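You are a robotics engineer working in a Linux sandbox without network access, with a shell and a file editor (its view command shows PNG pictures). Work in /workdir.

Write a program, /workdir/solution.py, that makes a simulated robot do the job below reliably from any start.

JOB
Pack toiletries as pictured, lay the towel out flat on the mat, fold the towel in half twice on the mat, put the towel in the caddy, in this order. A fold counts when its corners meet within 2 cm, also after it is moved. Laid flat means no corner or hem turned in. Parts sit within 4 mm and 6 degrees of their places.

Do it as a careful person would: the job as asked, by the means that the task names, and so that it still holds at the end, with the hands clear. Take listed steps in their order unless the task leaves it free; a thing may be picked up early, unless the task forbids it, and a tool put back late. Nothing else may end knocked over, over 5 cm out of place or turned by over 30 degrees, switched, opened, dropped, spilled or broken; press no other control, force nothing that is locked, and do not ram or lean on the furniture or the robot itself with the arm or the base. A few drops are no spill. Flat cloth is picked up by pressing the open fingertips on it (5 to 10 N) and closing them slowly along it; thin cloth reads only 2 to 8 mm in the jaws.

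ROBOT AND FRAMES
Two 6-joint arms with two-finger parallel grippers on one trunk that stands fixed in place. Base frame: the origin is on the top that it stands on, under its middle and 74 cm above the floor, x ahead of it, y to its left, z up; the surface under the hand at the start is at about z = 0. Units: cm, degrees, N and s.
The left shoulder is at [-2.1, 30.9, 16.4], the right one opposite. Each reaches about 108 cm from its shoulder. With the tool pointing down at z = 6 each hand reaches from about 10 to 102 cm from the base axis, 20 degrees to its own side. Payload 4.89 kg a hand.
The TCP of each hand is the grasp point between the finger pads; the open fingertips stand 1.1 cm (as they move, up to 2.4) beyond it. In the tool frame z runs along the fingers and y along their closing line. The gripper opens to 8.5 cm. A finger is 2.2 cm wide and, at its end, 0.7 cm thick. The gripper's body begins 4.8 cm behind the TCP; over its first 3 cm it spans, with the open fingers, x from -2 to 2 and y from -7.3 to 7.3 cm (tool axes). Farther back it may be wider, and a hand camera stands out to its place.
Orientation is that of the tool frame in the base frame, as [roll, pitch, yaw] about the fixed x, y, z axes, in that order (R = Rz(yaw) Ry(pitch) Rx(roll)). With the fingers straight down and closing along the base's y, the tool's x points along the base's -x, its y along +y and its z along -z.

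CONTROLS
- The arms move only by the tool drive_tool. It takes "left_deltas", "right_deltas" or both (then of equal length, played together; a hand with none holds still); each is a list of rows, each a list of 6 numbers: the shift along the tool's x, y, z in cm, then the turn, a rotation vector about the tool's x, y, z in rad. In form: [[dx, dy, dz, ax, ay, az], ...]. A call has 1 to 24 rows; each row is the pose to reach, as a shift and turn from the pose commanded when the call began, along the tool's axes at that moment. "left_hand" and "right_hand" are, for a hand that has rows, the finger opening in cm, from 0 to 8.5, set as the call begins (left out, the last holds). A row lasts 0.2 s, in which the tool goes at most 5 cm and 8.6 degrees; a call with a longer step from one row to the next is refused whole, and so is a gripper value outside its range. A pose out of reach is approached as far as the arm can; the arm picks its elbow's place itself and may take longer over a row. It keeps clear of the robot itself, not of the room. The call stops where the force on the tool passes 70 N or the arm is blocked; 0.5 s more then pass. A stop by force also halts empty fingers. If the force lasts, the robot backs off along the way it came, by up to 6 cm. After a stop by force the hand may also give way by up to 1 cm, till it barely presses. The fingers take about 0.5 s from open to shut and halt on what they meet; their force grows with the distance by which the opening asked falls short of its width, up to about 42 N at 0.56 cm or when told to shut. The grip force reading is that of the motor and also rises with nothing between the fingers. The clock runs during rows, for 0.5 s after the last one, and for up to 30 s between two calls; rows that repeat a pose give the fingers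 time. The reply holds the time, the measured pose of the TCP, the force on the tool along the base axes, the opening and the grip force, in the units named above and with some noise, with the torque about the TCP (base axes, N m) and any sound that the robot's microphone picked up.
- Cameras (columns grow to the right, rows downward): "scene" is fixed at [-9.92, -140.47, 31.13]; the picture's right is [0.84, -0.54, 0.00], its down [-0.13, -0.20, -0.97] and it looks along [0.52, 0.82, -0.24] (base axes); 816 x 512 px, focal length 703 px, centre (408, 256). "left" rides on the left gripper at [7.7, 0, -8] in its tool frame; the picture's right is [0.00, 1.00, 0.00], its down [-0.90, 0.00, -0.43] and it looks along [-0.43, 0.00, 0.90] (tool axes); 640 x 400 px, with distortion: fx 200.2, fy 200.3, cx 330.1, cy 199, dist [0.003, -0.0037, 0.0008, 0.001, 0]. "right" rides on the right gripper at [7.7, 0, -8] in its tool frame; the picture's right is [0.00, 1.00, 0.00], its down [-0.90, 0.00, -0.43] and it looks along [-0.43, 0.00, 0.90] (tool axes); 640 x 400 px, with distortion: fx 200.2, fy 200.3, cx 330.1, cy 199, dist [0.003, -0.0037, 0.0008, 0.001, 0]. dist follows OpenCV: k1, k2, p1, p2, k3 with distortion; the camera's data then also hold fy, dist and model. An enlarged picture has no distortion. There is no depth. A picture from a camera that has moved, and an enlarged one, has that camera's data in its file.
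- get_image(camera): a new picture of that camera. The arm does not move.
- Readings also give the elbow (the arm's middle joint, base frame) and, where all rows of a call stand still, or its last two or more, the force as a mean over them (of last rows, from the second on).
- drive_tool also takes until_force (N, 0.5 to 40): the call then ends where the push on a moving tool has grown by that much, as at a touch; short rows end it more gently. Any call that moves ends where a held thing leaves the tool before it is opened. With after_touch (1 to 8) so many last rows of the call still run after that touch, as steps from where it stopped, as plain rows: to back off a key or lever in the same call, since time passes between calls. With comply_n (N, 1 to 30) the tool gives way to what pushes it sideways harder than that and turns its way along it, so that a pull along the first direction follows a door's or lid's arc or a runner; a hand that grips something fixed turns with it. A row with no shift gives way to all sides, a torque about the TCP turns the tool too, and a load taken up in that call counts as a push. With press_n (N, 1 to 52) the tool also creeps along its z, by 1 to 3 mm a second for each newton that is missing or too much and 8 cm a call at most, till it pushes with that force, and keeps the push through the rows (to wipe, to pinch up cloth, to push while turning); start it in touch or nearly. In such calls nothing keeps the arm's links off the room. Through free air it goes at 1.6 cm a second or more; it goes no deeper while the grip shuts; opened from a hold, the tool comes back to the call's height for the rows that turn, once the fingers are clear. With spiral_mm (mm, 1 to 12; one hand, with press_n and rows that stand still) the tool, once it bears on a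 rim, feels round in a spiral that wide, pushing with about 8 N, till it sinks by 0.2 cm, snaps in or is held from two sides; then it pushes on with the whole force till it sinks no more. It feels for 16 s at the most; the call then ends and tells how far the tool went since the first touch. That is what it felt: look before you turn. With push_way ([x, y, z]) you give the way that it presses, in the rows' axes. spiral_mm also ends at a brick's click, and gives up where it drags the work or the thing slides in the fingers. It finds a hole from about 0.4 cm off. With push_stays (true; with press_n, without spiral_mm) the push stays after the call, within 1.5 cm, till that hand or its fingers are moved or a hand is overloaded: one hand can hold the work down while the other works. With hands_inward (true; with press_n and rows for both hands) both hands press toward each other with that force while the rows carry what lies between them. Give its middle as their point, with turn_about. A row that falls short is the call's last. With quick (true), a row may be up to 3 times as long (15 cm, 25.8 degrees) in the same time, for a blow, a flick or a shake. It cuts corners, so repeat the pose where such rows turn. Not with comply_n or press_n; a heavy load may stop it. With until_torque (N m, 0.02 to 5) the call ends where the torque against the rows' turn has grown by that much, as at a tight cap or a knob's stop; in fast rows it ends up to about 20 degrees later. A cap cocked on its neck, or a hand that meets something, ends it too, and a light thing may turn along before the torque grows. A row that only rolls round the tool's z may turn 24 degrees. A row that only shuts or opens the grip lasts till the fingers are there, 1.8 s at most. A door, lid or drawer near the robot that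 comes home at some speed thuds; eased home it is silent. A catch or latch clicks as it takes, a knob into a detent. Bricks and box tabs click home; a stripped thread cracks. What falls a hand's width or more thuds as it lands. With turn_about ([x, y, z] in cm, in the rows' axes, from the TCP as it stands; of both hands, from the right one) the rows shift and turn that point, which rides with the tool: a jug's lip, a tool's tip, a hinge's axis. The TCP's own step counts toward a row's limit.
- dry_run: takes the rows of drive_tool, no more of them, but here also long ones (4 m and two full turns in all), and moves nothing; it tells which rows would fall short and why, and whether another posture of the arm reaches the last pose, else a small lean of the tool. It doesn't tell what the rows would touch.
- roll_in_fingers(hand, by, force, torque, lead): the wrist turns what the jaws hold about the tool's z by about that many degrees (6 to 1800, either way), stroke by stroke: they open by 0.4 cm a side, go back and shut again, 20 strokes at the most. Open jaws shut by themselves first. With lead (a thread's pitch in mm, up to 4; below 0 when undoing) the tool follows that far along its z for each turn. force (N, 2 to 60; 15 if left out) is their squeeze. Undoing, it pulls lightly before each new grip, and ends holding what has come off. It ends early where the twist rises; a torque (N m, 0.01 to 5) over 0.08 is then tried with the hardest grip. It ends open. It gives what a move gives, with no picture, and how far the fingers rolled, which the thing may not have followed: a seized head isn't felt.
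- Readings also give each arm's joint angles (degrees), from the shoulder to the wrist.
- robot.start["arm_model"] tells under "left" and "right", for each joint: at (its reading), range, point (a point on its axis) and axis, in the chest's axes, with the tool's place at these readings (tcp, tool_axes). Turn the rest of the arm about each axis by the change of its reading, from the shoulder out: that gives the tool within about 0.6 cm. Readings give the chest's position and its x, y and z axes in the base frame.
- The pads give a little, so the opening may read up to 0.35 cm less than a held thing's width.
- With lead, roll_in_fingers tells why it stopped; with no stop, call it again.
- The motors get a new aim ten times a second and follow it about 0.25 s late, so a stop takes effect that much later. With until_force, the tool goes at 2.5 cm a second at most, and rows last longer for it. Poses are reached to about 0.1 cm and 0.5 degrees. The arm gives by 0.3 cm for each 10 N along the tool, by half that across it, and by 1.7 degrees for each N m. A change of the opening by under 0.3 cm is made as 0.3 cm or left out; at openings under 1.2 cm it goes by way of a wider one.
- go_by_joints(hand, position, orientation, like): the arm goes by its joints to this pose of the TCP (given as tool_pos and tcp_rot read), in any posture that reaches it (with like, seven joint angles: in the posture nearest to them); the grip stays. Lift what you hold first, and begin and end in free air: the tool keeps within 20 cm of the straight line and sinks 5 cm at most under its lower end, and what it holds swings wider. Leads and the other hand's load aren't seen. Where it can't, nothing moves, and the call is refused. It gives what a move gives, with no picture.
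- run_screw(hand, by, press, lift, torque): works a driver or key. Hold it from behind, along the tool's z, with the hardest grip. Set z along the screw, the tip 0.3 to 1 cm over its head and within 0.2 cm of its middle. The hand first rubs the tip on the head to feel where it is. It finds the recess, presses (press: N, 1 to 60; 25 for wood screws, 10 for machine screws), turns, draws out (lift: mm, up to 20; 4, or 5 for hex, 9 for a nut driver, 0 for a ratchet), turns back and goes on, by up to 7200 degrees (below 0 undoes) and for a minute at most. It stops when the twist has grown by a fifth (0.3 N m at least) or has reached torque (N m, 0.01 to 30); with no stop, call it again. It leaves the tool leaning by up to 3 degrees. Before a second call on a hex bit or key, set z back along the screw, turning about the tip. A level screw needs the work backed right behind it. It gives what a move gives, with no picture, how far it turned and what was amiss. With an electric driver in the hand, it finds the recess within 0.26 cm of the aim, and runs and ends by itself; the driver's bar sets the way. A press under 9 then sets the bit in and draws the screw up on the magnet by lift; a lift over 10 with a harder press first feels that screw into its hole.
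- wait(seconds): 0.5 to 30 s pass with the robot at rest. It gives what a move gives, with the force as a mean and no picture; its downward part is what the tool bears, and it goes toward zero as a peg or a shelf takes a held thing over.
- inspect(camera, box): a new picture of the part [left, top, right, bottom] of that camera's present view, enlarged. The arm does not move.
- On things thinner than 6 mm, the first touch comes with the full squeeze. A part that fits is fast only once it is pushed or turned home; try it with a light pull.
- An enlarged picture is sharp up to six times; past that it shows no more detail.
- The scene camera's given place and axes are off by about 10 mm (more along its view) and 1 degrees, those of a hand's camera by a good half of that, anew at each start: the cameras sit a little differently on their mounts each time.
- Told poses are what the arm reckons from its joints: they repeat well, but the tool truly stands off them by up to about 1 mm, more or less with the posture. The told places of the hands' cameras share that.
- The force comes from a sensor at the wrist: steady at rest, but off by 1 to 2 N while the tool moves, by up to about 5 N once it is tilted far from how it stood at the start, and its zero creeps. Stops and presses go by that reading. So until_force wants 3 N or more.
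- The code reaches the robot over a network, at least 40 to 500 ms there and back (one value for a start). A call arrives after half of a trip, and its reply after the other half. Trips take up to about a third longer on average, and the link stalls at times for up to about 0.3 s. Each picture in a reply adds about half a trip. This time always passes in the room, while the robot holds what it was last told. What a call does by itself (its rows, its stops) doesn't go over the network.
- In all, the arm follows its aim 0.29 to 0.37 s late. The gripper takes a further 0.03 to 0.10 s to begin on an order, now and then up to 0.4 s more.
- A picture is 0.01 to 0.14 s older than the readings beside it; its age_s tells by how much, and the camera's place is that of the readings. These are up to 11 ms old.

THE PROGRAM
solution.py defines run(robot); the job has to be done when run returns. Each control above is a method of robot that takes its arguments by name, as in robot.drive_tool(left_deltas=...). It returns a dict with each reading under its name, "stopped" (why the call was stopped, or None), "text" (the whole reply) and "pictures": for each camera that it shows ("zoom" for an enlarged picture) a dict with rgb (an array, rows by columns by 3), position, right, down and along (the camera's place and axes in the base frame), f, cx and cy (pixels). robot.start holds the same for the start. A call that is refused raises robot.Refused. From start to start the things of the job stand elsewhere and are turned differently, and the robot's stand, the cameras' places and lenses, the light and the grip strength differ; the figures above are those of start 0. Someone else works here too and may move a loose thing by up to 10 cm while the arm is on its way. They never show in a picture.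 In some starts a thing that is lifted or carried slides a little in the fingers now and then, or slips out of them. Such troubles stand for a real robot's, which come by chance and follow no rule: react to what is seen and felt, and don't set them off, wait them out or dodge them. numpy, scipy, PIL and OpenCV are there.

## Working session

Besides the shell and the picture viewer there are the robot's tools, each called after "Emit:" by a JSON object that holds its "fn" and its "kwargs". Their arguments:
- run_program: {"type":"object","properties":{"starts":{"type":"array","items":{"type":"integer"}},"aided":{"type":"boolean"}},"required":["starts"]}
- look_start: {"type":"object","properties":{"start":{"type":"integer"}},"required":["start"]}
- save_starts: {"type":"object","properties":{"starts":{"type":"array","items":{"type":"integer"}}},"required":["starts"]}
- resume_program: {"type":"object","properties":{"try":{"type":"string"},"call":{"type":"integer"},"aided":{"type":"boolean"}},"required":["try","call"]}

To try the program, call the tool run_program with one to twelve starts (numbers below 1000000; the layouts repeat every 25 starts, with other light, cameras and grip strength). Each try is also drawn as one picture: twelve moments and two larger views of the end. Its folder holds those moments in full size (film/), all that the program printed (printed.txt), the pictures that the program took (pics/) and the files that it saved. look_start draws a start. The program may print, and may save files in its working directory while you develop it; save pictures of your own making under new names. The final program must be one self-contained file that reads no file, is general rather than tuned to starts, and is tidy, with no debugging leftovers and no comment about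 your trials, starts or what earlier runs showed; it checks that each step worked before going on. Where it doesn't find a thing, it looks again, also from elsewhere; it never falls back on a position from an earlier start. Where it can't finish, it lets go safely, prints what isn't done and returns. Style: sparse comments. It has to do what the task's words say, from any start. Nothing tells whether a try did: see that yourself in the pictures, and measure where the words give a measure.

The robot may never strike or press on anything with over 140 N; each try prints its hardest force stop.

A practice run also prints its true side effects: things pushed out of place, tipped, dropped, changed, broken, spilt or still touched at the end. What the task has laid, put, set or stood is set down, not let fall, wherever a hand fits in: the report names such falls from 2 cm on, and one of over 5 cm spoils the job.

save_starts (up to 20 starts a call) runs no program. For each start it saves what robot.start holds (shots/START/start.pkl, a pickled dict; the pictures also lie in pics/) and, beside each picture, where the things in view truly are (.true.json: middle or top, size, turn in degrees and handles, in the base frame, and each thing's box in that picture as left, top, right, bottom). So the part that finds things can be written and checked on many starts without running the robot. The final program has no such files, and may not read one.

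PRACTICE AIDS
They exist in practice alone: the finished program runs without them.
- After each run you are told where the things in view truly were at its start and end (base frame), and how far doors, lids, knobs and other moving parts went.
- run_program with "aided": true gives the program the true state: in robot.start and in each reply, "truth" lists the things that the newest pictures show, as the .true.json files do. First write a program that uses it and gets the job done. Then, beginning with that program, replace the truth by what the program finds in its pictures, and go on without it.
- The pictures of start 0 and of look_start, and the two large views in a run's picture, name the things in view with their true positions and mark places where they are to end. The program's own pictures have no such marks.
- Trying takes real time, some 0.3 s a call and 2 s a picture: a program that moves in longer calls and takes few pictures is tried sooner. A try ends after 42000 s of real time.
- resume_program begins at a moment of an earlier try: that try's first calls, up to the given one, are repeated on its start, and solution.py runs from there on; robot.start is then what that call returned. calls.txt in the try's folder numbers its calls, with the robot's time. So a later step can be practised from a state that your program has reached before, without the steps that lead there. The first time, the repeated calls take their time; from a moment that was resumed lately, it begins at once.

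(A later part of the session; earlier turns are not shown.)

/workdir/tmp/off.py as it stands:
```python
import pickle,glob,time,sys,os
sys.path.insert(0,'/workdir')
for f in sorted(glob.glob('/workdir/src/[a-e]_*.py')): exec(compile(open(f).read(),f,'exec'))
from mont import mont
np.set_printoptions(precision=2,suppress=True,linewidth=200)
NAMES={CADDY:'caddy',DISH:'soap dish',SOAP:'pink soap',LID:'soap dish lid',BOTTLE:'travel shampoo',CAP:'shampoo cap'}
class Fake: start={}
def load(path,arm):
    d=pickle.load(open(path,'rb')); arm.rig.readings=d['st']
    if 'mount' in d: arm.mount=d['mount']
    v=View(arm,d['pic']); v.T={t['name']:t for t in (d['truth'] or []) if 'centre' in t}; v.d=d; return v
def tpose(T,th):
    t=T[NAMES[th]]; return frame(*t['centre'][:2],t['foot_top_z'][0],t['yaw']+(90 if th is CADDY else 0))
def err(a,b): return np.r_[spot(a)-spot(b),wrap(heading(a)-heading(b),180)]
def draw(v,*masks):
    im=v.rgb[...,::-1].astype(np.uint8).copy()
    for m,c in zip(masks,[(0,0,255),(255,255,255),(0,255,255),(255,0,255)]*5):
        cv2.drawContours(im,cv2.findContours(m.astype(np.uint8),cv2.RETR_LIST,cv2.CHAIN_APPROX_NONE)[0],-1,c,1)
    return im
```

```bash
cd /workdir && cat src/d_towel.py src/e_run.py src/z_dev.py
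```

```text
# ---------------------------------------------------------------- the towel

CORNERS = np.array([(-1, 1), (-1, -1), (1, -1), (1, 1)])


class Towel:
    """The towel as one picture shows it. Places are (x, y) in a frame that lies on the table."""

    def __init__(self, view, base, level=0.5):
        self.view, self.base, self.level = view, base, level
        self.area = self.patch()
        contours, _ = cv2.findContours(self.area, cv2.RETR_EXTERNAL, cv2.CHAIN_APPROX_NONE)
        expect(contours)
        self.pixels = np.vstack(contours)[:, 0]

    def patch(self):
        """The teal stripes and the white between them, which is brighter and warmer than the mat."""
        view = self.view
        teal = view.mask(TEAL) & view.silhouette([block(56, 90, 0, 0)], frame(30.5, self.base[1, 3] + 8))
        away = cv2.distanceTransform(1 - teal, cv2.DIST_L2, 3)
        whiteness = cv2.GaussianBlur(view.log @ np.float32([2, 1, -2]), (0, 0), 0.8)
        plain = view.neutral & (view.hand == 0) & (away > 3)
        expect((plain & (away < 12)).sum() > 100)
        bright = np.percentile(whiteness[plain & (away < 12)], 85)
        dark = np.percentile(whiteness[plain & (away < 70)], 25)
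        white = view.neutral & (whiteness > bright - np.clip(0.55 * (bright - dark), 0.3, 0.7))
        blend = (away < 5) & (abs(wrap(view.hue - TEAL.hue)) < TEAL.spread) & (view.saturation > 0.28)
        mask = cv2.morphologyEx(teal | (white | blend) & (view.hand == 0), cv2.MORPH_CLOSE, np.ones((7, 7)))
        count, labels = cv2.connectedComponents(cv2.morphologyEx(mask, cv2.MORPH_OPEN, np.ones((3, 3))))
        shares = np.bincount(labels[teal > 0], minlength=count)
        return ((labels > 0) & (shares[labels] > 0.1 * teal.sum())).astype(np.uint8)

    def centred(self):
        """The same in the towel's own frame, at the height that its folds give it."""
        self.level = (0.5, 1.0, 1.8)[self.folds]
        corners = self.corners
        self.base = self.base @ frame(*corners.mean(0), 0, bearing(CORNERS[:, 1] @ corners) - 90)
        return self

    def outline(self, level=None):
        return apply(inv(self.base), self.view.ground(self.pixels, level or self.level))[:, :2]

    def corner(self, ahead, left):
        points = self.outline()
        return points[np.argmax(points @ (ahead, left))]

    @property
    def corners(self):
        return np.array([self.corner(*signs) for signs in CORNERS])

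    @property
    def ends(self):
        return norm(self.corners[[0, 1]] - self.corners[[3, 2]], axis=1)

    @property
    def edges(self):
        return norm(self.corners[[0, 3]] - self.corners[[1, 2]], axis=1)

    @property
    def folds(self):
        return 0 if self.ends.max() > 20 else 1 if self.edges.max() > 35 else 2

    def span(self, signs, axis, level):
        """From a corner along an axis to the crease, just inside the towel's edge."""
        inward = (self.corner(*signs) - self.outline(level)) * signs
        return inward[abs(inward[:, 1 - axis] - 4) < 2, axis].max(initial=0)

    def is_smooth(self):
        """The stripes' edges run straight across, unless a hem is turned in."""
        grid = np.stack(np.meshgrid(np.arange(-20, 20, 0.1), np.arange(-28, 28, 0.1), [self.level], indexing="ij"), -1)
        grid = apply(self.base, grid[:, :, 0])
        inner = cv2.erode(self.view.sample(self.area, grid), np.ones((31, 31))) > 0
        stripes = self.view.sample(self.view.log[..., 1] - self.view.log[..., 0], grid)
        across, along = np.abs(np.gradient(cv2.GaussianBlur(stripes, (0, 0), 1.5)))
        edges = inner & (np.hypot(across, along) > 0.04)
        note("jog", 100 * (edges & (across > along)).sum() / (1 + edges.sum()))
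        return (edges & (across > along)).sum() < 0.02 * edges.sum()


def arc(start, end, height):
    """Points along a half ellipse."""
    angles = np.linspace(0, np.pi, 21)[1:, None]
    return start + np.subtract(end, start) * (1 - np.cos(angles)) / 2 + np.sin(angles) * (0, 0, height)


class Folder:
    """Lays the towel on the mat, folds it twice and puts it in the caddy.

    Points are those of the fingertips, in the frame that the towel had at the last overview.
    """

    def __init__(self, rig, packer):
        self.rig, self.packer = rig, packer
        self.mat = self.towel = self.near = self.far = None

    def run(self):
        self.find_mat()
        for turn in range(14):
            try:
                if self.advance(self.overview(), turn):
                    return
            except Setback:
                note("SETBACK", where())
                self.let_go()
        raise Unfinished("the towel would not lie as it should")

    def advance(self, towel, turn):
        """Takes the step that the towel's state calls for; tells whether it is in the caddy."""
        ends, edges = towel.ends, towel.edges
        note("sides", ends, edges, inv(self.mat) @ towel.base)
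        if towel.folds == 0:
            note("STAGE flat")
            if self.slide_to(3, 1.8, 3):
                pass
            elif ends.min() > 26.3 and edges.min() > 42.3 and towel.is_smooth():
                self.fold_once()
            else:
                self.smooth()
        elif towel.folds == 1:
            note("STAGE once")
            if self.slide_to(-1.5, 3.5, 5):
                pass
            elif not towel.is_smooth():
                self.turn_hem_out(towel.corners, 3 * (turn % 2))
            elif ends.max() < 15 and edges.max() < 46.3:
                self.fold_twice()
            else:
                raise Unfinished("the corners of the first fold don't meet")
        else:
            note("STAGE twice")
            if not towel.is_smooth():
                self.turn_end_out(towel.corner(-1, -1))
            elif ends.max() < 17 and edges.max() < 25:
                return self.stow()
            else:
                raise Unfinished("the corners of the second fold don't meet")
        return False

    # finding

    def find_mat(self):
        """Finds the mat with the right hand's camera and calibrates the left hand's camera on it."""
        left, right = self.rig.left, self.rig.right
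        for y in (min(self.packer.caddy[1, 3] + 55, 5), -30, 0, -55):
            right.travel(tool(40, y, 32), 22, opening=8.5)
            views = [right.look()]
            for rough, sighting in views[0].candidates(MAT):
                pose = fit([sighting], nearest_turn(rough @ frame(yaw=90), 0), ON_LEVEL)
                if sighting.agreement(pose) > 0.8 and sighting.misfit(pose) < 2:
                    self.mat = pose
            if self.mat is not None:
                break
        else:
            raise Unfinished("the mat was not found")
        y = self.mat[1, 3]
        note("mat", self.mat)
        self.park(right)
        for pose in (tool(42, y + 20, 16, -90), tool(41, y + 4, 26), tool(42, y + 2, 22, 70)):
            left.travel(pose, 26)
            views.append(left.look())
        found, gap = calibrate(left, views, {MAT: self.mat})
        note("left calibrated", gap, found[MAT], spot(left.mount), turn_between(np.eye(4), left.mount))
        self.near, self.far = (left, right) if y > 2 else (right, left)

    def park(self, arm):
        y = self.mat[1, 3]
        arm.travel(tool(36, max(y + 50, 45), 32) if arm.side > 0 else tool(40, min(y - 45, -45), 28), 26)

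    def overview(self):
        self.park(self.far)
        self.near.travel(self.mat @ tool(3, 4, 28), 22, opening=8.5)
        self.towel = Towel(self.near.look(apply(self.mat, (0, 4, 0))), self.mat).centred()
        return self.towel

    def look(self, arm):
        return Towel(arm.look(), self.towel.base, self.towel.level)

    def look_closely(self, arm, signs):
        """A corner's place as seen from where the hand is; it must lie where the overview showed it."""
        corner = self.look(arm).corner(*signs)
        note("closely", corner, corner - self.towel.corner(*signs))
        expect(norm(corner - self.towel.corner(*signs)) < 1.5)
        return corner

    # moving

    def tips(self, arm, point, turn, opening):
        """With a turn of 90 the jaws close along x and the camera is on the inner side."""
        return arm.within_reach(self.towel.base @ tool(*point, -turn * arm.side)) @ frame(z=-tip_reach(opening))

    def approach(self, points, turn, opening):
        for arm in (self.near, self.far):
            if arm in points:
                arm.travel(self.tips(arm, points[arm], turn, opening), 22, opening=opening)

    def move(self, ways, turn, opening, step=4.0):
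        """Moves the fingertips of each hand through its points, all hands together."""
        poses = {arm: [self.tips(arm, point, turn, opening) for point in way] for arm, way in ways.items()}
        paths = {arm: arm.path(*way, way[-1], step=step) for arm, way in poses.items()}
        expect(self.rig.drive(paths, opening=opening or None))

    def touch(self, places, level, turn, opening):
        self.move({arm: [(*place, level + 4), (*place, level + 1.2)] for arm, place in places.items()}, turn, opening, 3)
        for arm in places:
            arm.move(shifted(arm.pose, z=-3), step=0.4, until_force=3.5)

    def lift(self, arms, by):
        return self.rig.drive({arm: arm.path(*[shifted(arm.pose, z=by)] * 2) for arm in arms})

    def pinch(self, places, layers, turn, opening):
        """Presses the open fingertips on the cloth and closes them along it."""
        self.touch(places, 0.5 * layers, turn, opening)
        self.rig.drive({arm: [arm.pose] * 2 for arm in places}, opening=0, press_n=7)
        self.lift(places, 0.6)
        expect(all(arm.opening > 0.29 * layers for arm in places))

    def let_go(self):
        arms = (self.near, self.far)
        self.rig.drive({arm: [arm.pose] for arm in arms}, opening=4.5)
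        self.lift(arms, 4)

    # laying out

    def slide_to(self, ahead, slack, skew):
        """Unless the towel lies about there on the mat, both hands draw it there under their fingertips."""
        goal = self.mat @ frame(ahead, 0.5)
        shift = goal @ inv(self.towel.base)
        if apart(goal, self.towel.base) < slack and abs(heading(shift)) < skew:
            return False
        places = {self.rig.left: (0, 7), self.rig.right: (0, -19.5)}
        self.approach({arm: (*place, 6) for arm, place in places.items()}, 90, 7)
        self.touch(places, self.towel.level, 90, 7)
        self.rig.drive({arm: arm.path(*[shift @ arm.pose] * 2, step=1.2) for arm in places}, press_n=5)
        self.lift(places, 5)
        return True

    def smooth(self):
        """Strokes from the middle out past the corners, just above the cloth."""
        arms = (self.near, self.far)
        self.approach({arm: (0, 11 * arm.side, 6) for arm in arms}, 0, 1.5)
        for ahead in (-1, 1):
            stroke = np.array([(3, 11, 4), (3, 11, 0.9), (14, 22, 0.9), (14, 22, 4)])
            self.move({arm: stroke * (ahead * arm.side, arm.side, 1) for arm in arms}, 0, 1.5, 1.5)

    # folding

    def fold_once(self):
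        """Both hands bring the far corners onto the near ones, a little to the right of them:
        the second fold shifts the inner layers back."""
        towel, arms = self.towel, (self.near, self.far)
        self.approach({arm: (*towel.corner(1, arm.side) - (6, 7 * arm.side), 5) for arm in arms}, 90, 4.8)
        grips = {arm: self.look_closely(arm, (1, arm.side)) - (2.75, 2.4 * arm.side) for arm in arms}
        self.pinch(grips, 1, 90, 4.8)
        holds = {self.rig.left: (6.3, -3.2), self.rig.right: (6.95, 1.35)}

        def aim(arm, hand):
            held = self.look(arm)
            corner, span = held.corner(-1, arm.side), held.span((-1, arm.side), 0, 1.2)
            note("WIDTH", arm.name[0], hand - corner, span)
            goal = corner + holds[arm]
            return corner, goal + (0.6 * (hand[0] - 2 * (span - 13.5) - goal[0]), 0)

        ends = {arm: towel.corner(-1, arm.side) + holds[arm] + (2, 0) for arm in arms}
        corners = self.bring_over(grips, ends, aim, 90, (0.8, 3.1, 6))
        self.let_go()
        self.turn_hem_out([corners[self.rig.left], corners[self.rig.right]])

    def fold_twice(self):
        """One hand brings the left end onto the right one."""
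        towel, arm = self.towel, self.near
        self.approach({arm: (*towel.corner(-1, 1) + (7, -4.2), 6)}, 0, 5)
        grip = self.look_closely(arm, (-1, 1)) + (6.9, -4.1)
        self.pinch({arm: grip}, 2, 0, 5)

        def aim(arm, hand):
            held = self.look(arm)
            corner, span = held.corner(-1, -1), held.span((-1, -1), 1, 1.6)
            note("WIDTH", hand - corner, span)
            goal = corner + (6.8, 9.1)
            return corner, goal + (0, 0.5 * (hand[1] - 2 * (span - 23.2) - goal[1]))

        corners = self.bring_over({arm: grip}, {arm: towel.corner(-1, -1) + (6.8, 11)}, aim, 0, (1.2, 5.1, 9))
        self.let_go()
        self.turn_end_out(corners[arm])

    def bring_over(self, grips, ends, aim, turn, heights):
        """Swings the held edge over and swings again till the crease lies right.

        aim tells, for a hand at a place, the corner that it goes to and where the hand should be.
        """
        low, high, bow = heights
        ways = {arm: arc((*grips[arm], low), (*end, high), bow) for arm, end in ends.items()}
        self.move(ways, turn, 0)
        for _ in range(3):
            aims = {arm: aim(arm, way[-1, :2]) for arm, way in ways.items()}
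            shifts = {arm: np.append(aims[arm][1] - way[-1, :2], 0) for arm, way in ways.items()}
            if not 0.35 < max(map(norm, shifts.values())) < 5:
                break
            self.move({arm: [*way[:-8:-1], *way[-7:] + shifts[arm]] for arm, way in ways.items()}, turn, 0)
            ways = {arm: way + shifts[arm] for arm, way in ways.items()}
        return {arm: corner for arm, (corner, _) in aims.items()}

    def turn_hem_out(self, corners, inset=0):
        """A hem that was pinched from above falls back on the fold; the fingers catch its edge and lift it over."""
        stroke = [(11.3, 7), (11.3, 2.3), (10.3, 1.5), (6.8, 1.5), (5.5, 2.4), (4, 2.9), (0.5, 2.9), (0.5, 6)]
        starts = {self.rig.left: corners[0] - (0, 7.7 + inset), self.rig.right: corners[1] + (0, 6.5 + inset)}
        self.rake({arm: [(x + ahead, y, z) for ahead, z in stroke] for arm, (x, y) in starts.items()}, 0, 8)

    def turn_end_out(self, corner):
        stroke = [(17, 8), (15.5, 3), (9, 2.8), (6.5, 3.8), (3, 4), (3, 8)]
        self.rake({self.near: [(*corner + (6.5, left), z) for left, z in stroke]}, 90, 5.5)

    def rake(self, ways, turn, opening):
        if any(arm.pose[2, 3] > 16 for arm in ways):
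            self.approach({arm: way[0] for arm, way in ways.items()}, turn, opening)
        self.move({arm: way[:1] for arm, way in ways.items()}, turn, opening)
        self.move(ways, turn, opening, 0.9)

    # stowing

    def stow(self):
        """Carries the towel by its open end and lays it, crease first, along the caddy's bay."""
        arm = self.rig.right
        self.park(self.rig.left)
        self.approach({arm: (*self.towel.corner(-1, -1) + (7, 6), 7)}, 0, 7)
        x, y = self.look_closely(arm, (-1, -1)) + (4.8, 5.8)
        self.pinch({arm: (x, y)}, 4, 0, 7)
        self.move({arm: [(x, y + 1, 6), (x, y + 12, 22)]}, 0, 0, 2.5)
        arm.travel(tool(40, self.packer.caddy[1, 3] + 22, 24))
        self.packer.follow_caddy(arm.look())
        note("STAGE hang")
        way = [arm.within_reach(self.packer.caddy @ frame(x, 0.9, z, -3, lean) @ tool(0, 0, 0, -90)) @ frame(z=-tip_reach(0))
               for x, z, lean in ((1, 21, -20), (1.8, 19, -23), (1.8, 15.5, -23), (-1.2, 12, -14), (-7.3, 8.2, 30),
                                  (-8.8, 5.8, 32), (-7.3, 3.5, 25), (-6.5, 2.7, 5))]
        arm.travel(way[0], 24)
        expect(arm.move(*way, step=1.2))
        arm.stay(2, opening=8.5)
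        arm.rise(6)
        hump = arm.within_reach(self.packer.caddy @ tool(-7.8, 0.5, 0)) @ frame(z=-tip_reach(5))
        arm.move(shifted(hump, z=6), opening=5)
        arm.move(shifted(hump, z=0.5), step=0.5, until_force=5)
        arm.travel(self.packer.caddy @ tool(-4, -1, 16.4, -90), opening=8.5)
        arm.look()
        note("STAGE stowed")
        return True


def run(robot):
    rig = Rig(robot)
    rig.drive({arm: arm.path(tool(*arm.pose[:2, 3], 38)) for arm in (rig.left, rig.right)})
    rig.left.travel(tool(36, 55, 40))
    packer = Packer(rig.right)
    try:
        packer.run()
        note("STAGE packed")
        Folder(rig, packer).run()
    except Unfinished as reason:
        note("UNFINISHED", reason)


# ================================================================ dev harness
import pickle, sys, traceback
np.set_printoptions(precision=2, suppress=True, linewidth=250)
_log = open('log.txt', 'w')
def _fmt(a):
    if isinstance(a, np.ndarray) and a.shape == (4, 4): return f'{np.r_[spot(a), heading(a)]}'
    if isinstance(a, (float, np.floating)): return f'{a:.2f}'
    return str(a).replace('\n', '')
def note(*a): print('  #', *map(_fmt, a), file=_log, flush=True)
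def where(): return [f'{f.name}:{f.line[:50]}' for f in traceback.extract_tb(sys.exc_info()[2]) if f.name != 'expect'][-1]
_WATCH = ('caddy', 'soap dish', 'pink soap', 'soap dish lid', 'travel shampoo', 'shampoo cap', 'towel', 'white toiletry tray', 'caddy leaflet', 'mosquito trap', 'emergency lantern', 'charging chart')
class _Spy:
    def __init__(s, robot): s._r = robot; s.start = robot.start; s.Refused = robot.Refused; s.n = 0; s.T = {}; s.truth = robot.start.get('truth'); s.all = {}
    def __getattr__(s, name):
        f = getattr(s._r, name)
        def call(**kw):
            rep = f(**kw); s.n += 1; s.last = rep
            who = [fr.name for fr in traceback.extract_stack()[:-1] if fr.name not in ('drive', 'move', 'stay', 'travel', '_look', 'look', '<listcomp>', '<dictcomp>')][-1]
            if name == 'drive_tool':
                for h in ('left', 'right'):
                    if h + '_deltas' in kw:
                        o = {k: round(v, 1) for k, v in kw.items() if isinstance(v, (int, float))}
                        snd = [l for l in rep['text'].split('\n') if not l.startswith(('left_', 'right_', 'time_s', 'chest', 'stopped in', 'left joints', 'right joints', 'truth'))]
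                        print(f"{s.n} {who} {h[0]} t={rep['time_s']} p={rep[h+'_tool_pos']} r={rep[h+'_tcp_rot']} F={rep[h+'_contact_force']} o={rep[h+'_opening']} g={rep[h+'_grip_force']} {o or ''} {'STOP ' + rep['stopped'].replace('the force on the tool changed by as much as was asked; the', 'touch' + ' ' * 200)[11:150].strip() if rep['stopped'] else ''} {snd or ''}", file=_log, flush=True)
            if rep.get('truth'):
                s.truth = rep['truth']
                for t in s.truth:
                    if t['name'] in _WATCH and 'centre' in t:
                        s.all[t['name']] = t
                        v = np.r_[t['centre'], t['yaw'] / 10, t['tilt'] / 10] if 'yaw' in t else np.r_[np.ravel(t['own_corners']), t['top_z']] / 3
                        if t['name'] not in s.T or abs(v - s.T[t['name']]).max() > .05:
                            s.T[t['name']] = v
                            print('      =', t['name'], *((t['centre'], t['yaw'], t['tilt']) if 'yaw' in t else (t['own_corners'], t['top_z'], t['lies_open'])), file=_log, flush=True)
            s.who = who
            return rep
        return call
_plain_look = Arm.look
def _look(self, *a, **k):
    v = _plain_look(self, *a, **k); s = self.rig.robot
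    name = f'w{s.n:03d}_{s.who}_{self.name[0]}'
    print(name, file=_log, flush=True)
    pickle.dump(dict(pic=s.last['pictures']['zoom'], truth=list(s.all.values()), mount=self.mount, st={k: x for k, x in self.rig.readings.items() if k not in ('pictures', 'truth')}), open(name + '.pkl', 'wb'))
    return v
Arm.look = _look
_plain_run = run
def run(robot):
    global SPY
    SPY = _Spy(robot)
    try: (globals().get('dev_run') or _plain_run)(SPY)
    except Exception:
        print(traceback.format_exc(), file=_log, flush=True); raise
```

```bash
cd /workdir && cat tmp/x14.py; echo ------; cat tmp/x11.py; echo -----; cat build.sh xb.sh; echo ----; cat tmp/ids.py tmp/x7.py; echo ----; cat s2.py ends.py; echo; cat tmp/kin.py tmp/k1.py
```

```text
def R3(tag):
    c = TW(); d = c - c[1]
    print('  # REL', tag, 'c0 %.1f %.1f %.1f | c2 %.1f %.1f %.1f | c3 %.1f %.1f %.1f' % (*d[0], *d[2], *d[3]), 'max %.1f' % max(norm((a - b)[:2]) for a in c for b in c), 'c1', c[1], 'top', SPY.all['towel']['top_z'], file=_log, flush=True)
def quarter_turn(f, goal):
    arm = f.rig.right
    f.overview(); R3('before')
    f.approach({arm: (0, 0, 7)}, -90, 8)
    f.touch({arm: (0, 0)}, 2, -90, 8)
    shift = goal @ inv(f.towel.base)
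    f.rig.drive({arm: arm.path(*[shift @ arm.pose] * 2, step=1.2)}, press_n=5)
    arm.rise(5); R3('turned')
    f.towel = Towel(arm.look(), goal).centred() if 0 else f.towel
def JAW(arm):
    r = SPY.inspect(camera=arm.name, box=[170, 110, 490, 310]); p = dict(r['pictures']['zoom'])
    pickle.dump(dict(pic=p), open(f'w{SPY.n:03d}_jaw.pkl', 'wb'))
def R4(tag, F):
    """offsets in the mat convention (x ahead, y toward crease); F has x out of the open end"""
    c = apply(inv(F @ frame(yaw=90)), TW()); d = c - c[1]
    print('  # REL', tag, 'c0 %.1f %.1f %.1f | c2 %.1f %.1f %.1f | c3 %.1f %.1f %.1f' % (*d[0], *d[2], *d[3]), 'max %.1f' % max(norm((a - b)[:2]) for a in c for b in c), 'c1', apply(inv(F), TW()[1]).round(1), 'top', SPY.all['towel']['top_z'], file=_log, flush=True)
def scoop(f, inset=5, shut=4.4, depth=3.2, side=0, pics=False):
    arm = f.rig.right; L = f.rig.left; my = f.mat[1, 3]
    E = frame(40, max(my - 12, -32), 0, -55)
    quarter_turn(f, E @ frame(-11, 0, 0, 90))
    E = E @ frame(apply(inv(E), TW())[:, 0].max(), side)
    Q = lambda x, z, lean, o: E @ frame(x, 0, z, 0, lean) @ tool(-o / 2, 0, tip_reach(o), -90)
    arm.travel(Q(6, 2, 55, 5.5), 12, opening=5.5)
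    P = lambda z, o=8: E @ frame(-inset, 0, z + 0.3, 0, -25) @ tool(0, 0, tip_reach(o))
    L.travel(P(6), 20, opening=8); L.move(P(3.2)); L.move(P(0), step=0.4, until_force=3.5)
    L.stay(2, opening=shut, press_n=6); R4(f'arched {L.opening}', E)
    arm.move(Q(1, 1.0, 57, 5.5)); pics and JAW(arm)
    arm.move(Q(-2, 1.0, 57, 5.5), step=0.5); R4('in', E); pics and JAW(arm)
    L.stay(2, opening=8, press_n=5); R4('opened', E); pics and JAW(arm)
    arm.move(Q(-depth, 1.6, 65, 5.5), step=0.5); R4('deep', E); pics and JAW(arm)
    L.move(L.pose @ frame(z=-6))
    for o in (4.5, 3.5, 2.5, 0): arm.move(Q(-depth, 1.6, 65, max(o, 1.5)), opening=o)
    R4(f'shut {arm.opening}', E); pics and JAW(arm)
    f.park(L)
    return arm, E, Q
def offs(F):
    c = apply(inv(F @ frame(yaw=90)), TW()); return (c - c[1])[[0, 2, 3], :2]
def true_end(E):
    c = TW(); mid = np.array(SPY.all['towel']['centre'])
    a = bearing(c.mean(0) - mid) + 32.5
    F = frame(*mid[:2], 0, a); p = apply(inv(F), c)
    return F @ frame(p[:, 0].max(), p[:, 1].mean() + 6.9)
def cycle(f, E0, pick=50, inset=5, shut=4.4, depth=2.6, side=0, lay=42, land=20, pics=False, enter=62):
    arm = f.rig.right; L = f.rig.left
    E = true_end(E0) @ frame(0, side); before = offs(E)
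    Q = lambda x, z, lean, o, F=E: F @ frame(x, 0, z, 0, lean) @ tool(-o / 2, 0, tip_reach(o), -90)
    arm.travel(Q(5, 2, enter, 5.5), 8, opening=5.5)
    P = lambda z, o=8: E @ frame(-inset, 0, z + 0.3, 0, -25) @ tool(0, 0, tip_reach(o))
    L.travel(P(6), 20, opening=8); L.move(P(3.2)); L.move(P(0), step=0.4, until_force=3.5)
    L.stay(2, opening=shut, press_n=6)
    arm.move(Q(1, 1.0, enter, 5.5)); pics and JAW(arm)
    arm.move(Q(-depth, 1.0, enter, 5.5), step=0.5); pics and JAW(arm)
    L.stay(2, opening=8, press_n=5); L.move(L.pose @ frame(z=-6)); f.park(L); mid = offs(E)
    for o in (5.5, 4, 2.5, 0): arm.move(Q(-depth, 1.2, pick, max(o, 1.5)), opening=o)
    o = arm.opening; pics and JAW(arm)
    arm.move(Q(-6, 10, 35, 1.5), Q(-16, 25, 20, 1.5), step=2); flare = norm(TW()[1] - TW()[2]), norm(TW()[0] - TW()[3])
    B = lambda x, z, lean, o=1.5: Q(x - 6, z - 0.2, lean, o, E0)
    arm.move(B(-12, 24, land), B(-12, 19, land), B(-3, 13, 30), B(2, 7, lay - 2), B(3.5, 3.3, lay), step=1.2)
    arm.move(B(3.5, 3.3, lay, 4.5), opening=4.5)
    arm.move(B(9, 6, lay, 4.5), step=0.6)
    En = true_end(E0); after = offs(En); fm = lambda a: ''.join('(%.1f %.1f)' % tuple(v) for v in a)
    print(f'  # REL p{pick} s{side} l{lay}/{land} o{o} fl %.1f %.1f' % flare, 'in', fm(mid - before), 'shift', fm(after - before), 'now', fm(after), _fmt(inv(E0) @ En), file=_log, flush=True)
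------
def dev_run(robot):
    f = resumed(robot); my = f.mat[1, 3]
    E = frame(42, my - 8, 0, -35)
    quarter_turn(f, E @ frame(-11, 0, 0, 90))
    for k, pick in enumerate((50, 35, 35, 62, 20, 50)): cycle(f, E, pick, pics=False)
-----
#!/bin/bash
# build.sh [extra.py]: dev build;  build.sh final: without notes and harness
cd /workdir
if [ "$1" = final ]; then cat src/[a-e]_*.py | grep -v '^ *note(' > solution.py; else cat src/[a-e]_*.py src/z_dev.py $1 > solution.py; fi
python3 -m py_compile solution.py; python3 -m pyflakes solution.py 2>/dev/null
#!/bin/bash
cd /workdir; ./build.sh "tmp/ids.py tmp/xl.py tmp/state.py tmp/x10.py tmp/x12.py tmp/x14.py tmp/x11.py"
----

_IDS = {3: [58.83, -36.65, 33.85, 53.53, 16.82, 34.38], 75: [20.66, -92.88, 26.61, 47.45, -0.98, 28.99], 23: [64.99, -41.84, 32.33, 64.53, 18.35, 26.0], 8: [20.8, -91.77, 28.44, 47.44, -2.14, 28.2], 5: [50.55, -32.16, 32.12, 58.16, 15.77, 24.13], 17: [40.41, -51.33, 33.22, 46.6, -9.15, 32.61], 26: [20.73, -91.96, 28.63, 56.05, -1.96, 32.38], 27: [33.87, -50.11, 30.91, 38.36, -6.12, 28.23], 21: [20.8, -91.68, 33.03, 62.56, -2.01, 25.12], 9: [20.81, -91.7, 26.53, 47.39, -2.93, 25.06], 2: [20.64, -92.74, 24.34, 46.68, -8.65, 30.7], 11: [58.68, -32.64, 23.96, 52.32, 20.37, 34.28], 25: [20.71, -92.32, 29.8, 38.39, -5.89, 30.75], 13: [20.68, -92.49, 25.08, 47.46, -1.56, 26.41], 6: [40.79, -43.6, 30.43, 47.17, -5.29, 24.07], 14: [20.8, -91.76, 25.03, 38.47, -5.43, 31.67], 19: [51.2, -22.98, 32.11, 66.88, 29.85, 28.5], 29: [49.09, -41.31, 29.33, 56.08, 1.37, 31.6], 24: [20.81, -91.47, 31.94, 46.72, -8.51, 28.76], 7: [57.97, -26.8, 24.98, 52.97, 18.52, 33.21], 0: [20.82, -91.21, 27.18, 47.25, -4.71, 29.2], 22: [65.33, -28.19, 26.27, 64.09, 8.87, 26.24], 20: [20.7, -92.33, 34.05, 38.33, -6.37, 33.2], 10: [20.87,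 -91.37, 28.2, 38.79, -1.78, 33.96], 18: [63.25, -38.11, 34.61, 54.64, 12.63, 28.72], 15: [43.94, -45.64, 29.32, 46.64, -8.62, 31.37], 12: [65.31, -43.38, 27.41, 54.47, 13.48, 30.12], 16: [55.88, -24.38, 30.37, 57.72, 23.37, 26.23], 50: [20.79, -91.19, 26.81, 56.03, -2.83, 30.46], 4: [47.38, -48.74, 24.55, 47.48, -1.07, 24.26], 1: [20.77, -91.49, 30.48, 46.9, -7.2, 27.93], 28: [61.34, -36.3, 34.36, 60.86, 24.92, 25.33]}
def start_id(robot):
    p = np.r_[robot.start['right_tool_pos'], robot.start['left_tool_pos']]
    return min(_IDS, key=lambda k: norm(p - _IDS[k]))
def dev_run(robot):
    note('start', start_id(robot))
    rig = Rig(robot)
    rig.drive({arm: arm.path(tool(*arm.pose[:2, 3], 38)) for arm in (rig.left, rig.right)})
    rig.left.travel(tool(36, 55, 40))
    p = Packer(rig.right); p.find_caddy()
    try: Folder(rig, p).run()
    except Unfinished as e: note('material UNFINISHED', e)
----
import sys,glob,re,ast,numpy as np
f=lambda v:'(%.1f %.1f)'%tuple(v[:2])
for d in sorted(glob.glob('runs/%s_*'%sys.argv[1]),key=lambda s:int(s.split('start')[1])):
    out=[d.split('start')[1]+':']; prev=None
    for l in open(d+'/log.txt'):
        m=re.match(r'(\d+) ',l)
        if m: n=m.group(1)
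        if l.startswith('      = towel'): c=np.array(ast.literal_eval(l[l.index('[['):l.index(']]')+2])); top=l[l.index(']]')+2:].split()[0]
        s=None
        if '# STAGE once' in l: s=f'once {f(c[3]-c[0])}{f(c[2]-c[1])}'
        if re.search('# STAGE (twice|stowed)|REL end',l):
            e=c-c[1]
            if 'twice' not in l: e=np.c_[-e[:,1],e[:,0]]
            s=('twice' if 'twice' in l else 'END')+f' {f(e[0])}{f(e[2])}{f(e[3])} ={max(np.linalg.norm((a-b)[:2]) for a in c for b in c):.1f} t{top}'
        if '# STAGE flat' in l: out.append('f')
        if s and s!=prev: out.append(f'@{n} '+s); prev=s
        elif s: out.append('.')
        if re.search(r'^\d+ (pinch|stow)',l) and "'press_n'" in l: out.append('p'+re.search(r' o=(\S+)',l).group(1))
        if 'REL pinched' in l and ' at ' in l: out.append(re.search(r'at \[.*?\]',l).group(0))
        if 'REL hang' in l or 'STAGE hang' in l: out.append('dz%.1f'%(c[0,2]-c[1,2]))
        if 'SETBACK' in l or 'UNFINISHED' in l or 'Error' in l: out.append(l.strip()[:70])
        if 'STOP' in l and 'touch' not in l: out.append(f'STOP@{n}')
        if 'out of reach' in l: out.append(f'REACH@{n}')
    print(*out)
import glob,pickle,cv2,sys
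from mont import mont
fs=[sorted(glob.glob(d+'/w*.pkl'))[-1] for g in sys.argv[1:] for d in sorted(glob.glob(f'runs/{g}*'))]
cv2.imwrite('tmp/m.jpg',mont([pickle.load(open(f,'rb'))['pic']['rgb'][70:250,190:490,::-1] for f in fs],min(4,len(fs)),375,[f.split('start')[1][:-4] for f in fs]))

# offline UR kinematics: ik(side,pose)->(q,capsules); gap(capsA,capsB); room(caps,maty,caddyx)
import numpy as np,sys
exec(open('/workdir/src/a_core.py').read())
def ik(side,T):
    b=np.array([6,42*side,16.38]); z=T[:3,2]; w=T[:3,3]-24.2*z; d=(w-b)[:2]; r=norm(d)
    if r<13: return None
    az=np.arctan2(d[1],d[0])+side*np.arcsin(12.7/r); u=np.array([np.cos(az),np.sin(az),0]); n=-side*np.array([-u[1],u[0],0])
    a5=unit(np.cross(n,z))*side
    w2=w-10*a5; w1=w2-12.7*n; X,Z=(w1-b)@u,(w1-b)[2]; D=np.hypot(X,Z)
    if D>81.6: return None
    el=np.arccos((D*D-42.5**2-39.2**2)/(2*42.5*39.2)); sh=np.arctan2(Z,X)+np.arccos((D*D+42.5**2-39.2**2)/(2*42.5*D))
    e=b+42.5*(np.cos(sh)*u+[0,0,np.sin(sh)])
    j2=90-np.degrees(sh); j3=np.degrees(el); j4=j2+j3+np.degrees(np.arctan2(a5[2],a5@u))
    j6=np.degrees(np.arctan2(np.cross(a5,-T[:3,0])@z,a5@-T[:3,0]))*-side
    q=np.array([-side*np.degrees(az),j2,j3,j4,np.degrees(np.arccos(n@z)),j6])
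    P=lambda *p:apply(T,p)
    caps=dict(base=(b*[1,1,0],b,7),shoulder=(b,b+15*n,6.5),upper=(b+13.8*n,e+13.8*n,5.5),elbow=(e,e+15*n,6.5),fore=(e,w1,4.5),w1=(w1-2*n,w2,4.5),w2=(w2-2*a5,w,4.5),w3=(w-2*z,P(0,0,-9),4.5),fing=(P(0,-4.5,-5.5),P(0,4.5,-5.5),2.3),cam=(P(7.7,-2,-9.5),P(7.7,2,-9.5),3))
    return q,caps
S=np.linspace(0,1,14)[:,None]
pts=lambda c:c[0]+S*(c[1]-c[0])
def gap(A,B):
    return min((round(norm(pts(a)[:,None]-pts(b),axis=2).min()-a[2]-b[2],1),i,j) for i,a in A.items() for j,b in B.items())
def room(A,my,cx=33):
    out=[]
    for k,c in A.items():
        if k in('base','shoulder','fing'):continue
        p=pts(c); box=lambda lo,hi,p=p:norm(np.maximum(np.maximum(np.array(lo)-p,p-hi),0),axis=1).min()-c[2]
        card=apply(inv(frame(55,0,0,0,-54)),p)
        out+=[(p[:,2].min()-c[2],k,'table'),(77-p[:,0].max()-c[2],k,'wall'),(box((0,my-70,-1),(33,my-28,0),card),k,'card'),(box((42,my+32,0),(52,my+55,15)),k,'trap'),(box((cx+11,my-67,0),(cx+14.5,my-62.5,10.4)),k,'bottle')]
    m=min(out); return round(m[0],1),m[1],m[2]
exec(open('tmp/kin.py').read()); np.set_printoptions(precision=0,suppress=True)
for phi,x,dy in ((-40,40,-8),(-45,40,-10)):
  for my in (-33,-3,7,17,22):
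    E=frame(x,max(my+dy,-36),0,phi)
    L=ik(1,E@frame(-6,0,2,0,-25)@tool(0,0,2)); L2=ik(1,E@frame(-6,0,20,0,-25)@tool(0,0,2)); Rs=[ik(-1,E@frame(a,0,z,yw,l)@tool(-1,0,2,-90)) for a,z,l,yw in((5,2,62,0),(-2.8,1.6,62,0),(-2.8,1.6,45,0),(-6,10,35,5),(-14,25,20,25))]
    g=[min(gap({k:v for k,v in r[1].items() if k not in('fing','cam','w3')},l[1]) for r in Rs[:2] for l in (L,L2)),min(room({k:v for k,v in r[1].items() if k not in('cam','w3')},my) for r in Rs+[L])]
    print(my,[(float(a),b,c) for a,b,c in g],Rs[1][0],[int(r[0][5]) for r in Rs],L[0])
```

```bash
cd /workdir; cat lg.sh sv.sh rl.sh see.py crop.py
```

```text
#!/bin/bash
# lg.sh RUN FROM TO : compact log between call numbers
awk -v a=$2 -v b=$3 '/^[0-9]+ /{n=$1} /^w[0-9]+/{n=substr($1,2,3)+0} n>=a&&n<=b' runs/$1/log.txt | sed -E "s/'(right|left)_hand'/h/; s/'until_force'/uf/; s/'press_n'/pn/; s/stopped in row//; s/ +/ /g; s/, /,/g; s/-?180\.0,-?0\.[01],//; s/-?179\.[89],-?0\.[01],//" | cut -c1-${4:-200}
#!/bin/bash
cd /workdir; python3 see.py $(ls runs | tail -1) "${1:-.}" ${2:-3} ${3:-500}
#!/bin/bash
cd /workdir; for d in $(ls -d runs/* | tail -${1:-1}); do echo $d; grep -E "REL|STOP|Error|Setback" $d/log.txt | grep -v touch | sed 's/  # REL //' | cut -c1-230; done
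# see.py RUN_GLOB PATTERN [cols] [width]: montage of saved views -> tmp/m.jpg
import sys,glob,pickle,re,cv2
from mont import mont
fs=[f for f in sorted(glob.glob(f'runs/{sys.argv[1]}/w*.pkl')) if re.search(sys.argv[2],f.split('/')[-1])]
cv2.imwrite('tmp/m.jpg',mont([pickle.load(open(f,'rb'))['pic']['rgb'][...,::-1] for f in fs],int(sys.argv[3]) if len(sys.argv)>3 else 4,int(sys.argv[4]) if len(sys.argv)>4 else 480,[f.split('start')[1][:-4] for f in fs])); print(len(fs))
# crop.py cols name... : top-down rectified crops of saved views (RUN_startN/wNNN) around the mat -> tmp/m.jpg
import sys
exec(open('/workdir/tmp/off.py').read())
rig=Rig(Fake); ims=[]; names=[]
for a in sys.argv[2:]:
    r,s,n=a.split(':')
    for f in sorted(glob.glob(f'/workdir/runs/{r}_start{s}/w{n}*.pkl')+glob.glob(f'/workdir/runs/{r}_start{s}_*/w{n}*.pkl')):
        v=load(f,rig.left if f.endswith('l.pkl') else rig.right); c=np.array(v.T['towel']['centre'])
        g=np.stack(np.meshgrid(np.arange(17,-17,-.1),np.arange(27,-27,-.1),[0],indexing='ij'),-1)[:,:,0]+c
        im=np.dstack([v.sample(v.rgb[...,k],g) for k in (2,1,0)]).astype(np.uint8).copy()
        ims.append(im); names.append(f.split('start')[1][:-4])
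cv2.imwrite('/workdir/tmp/m.jpg',mont(ims,int(sys.argv[1]),min(540,1600//int(sys.argv[1])),names)); print(len(ims))
```

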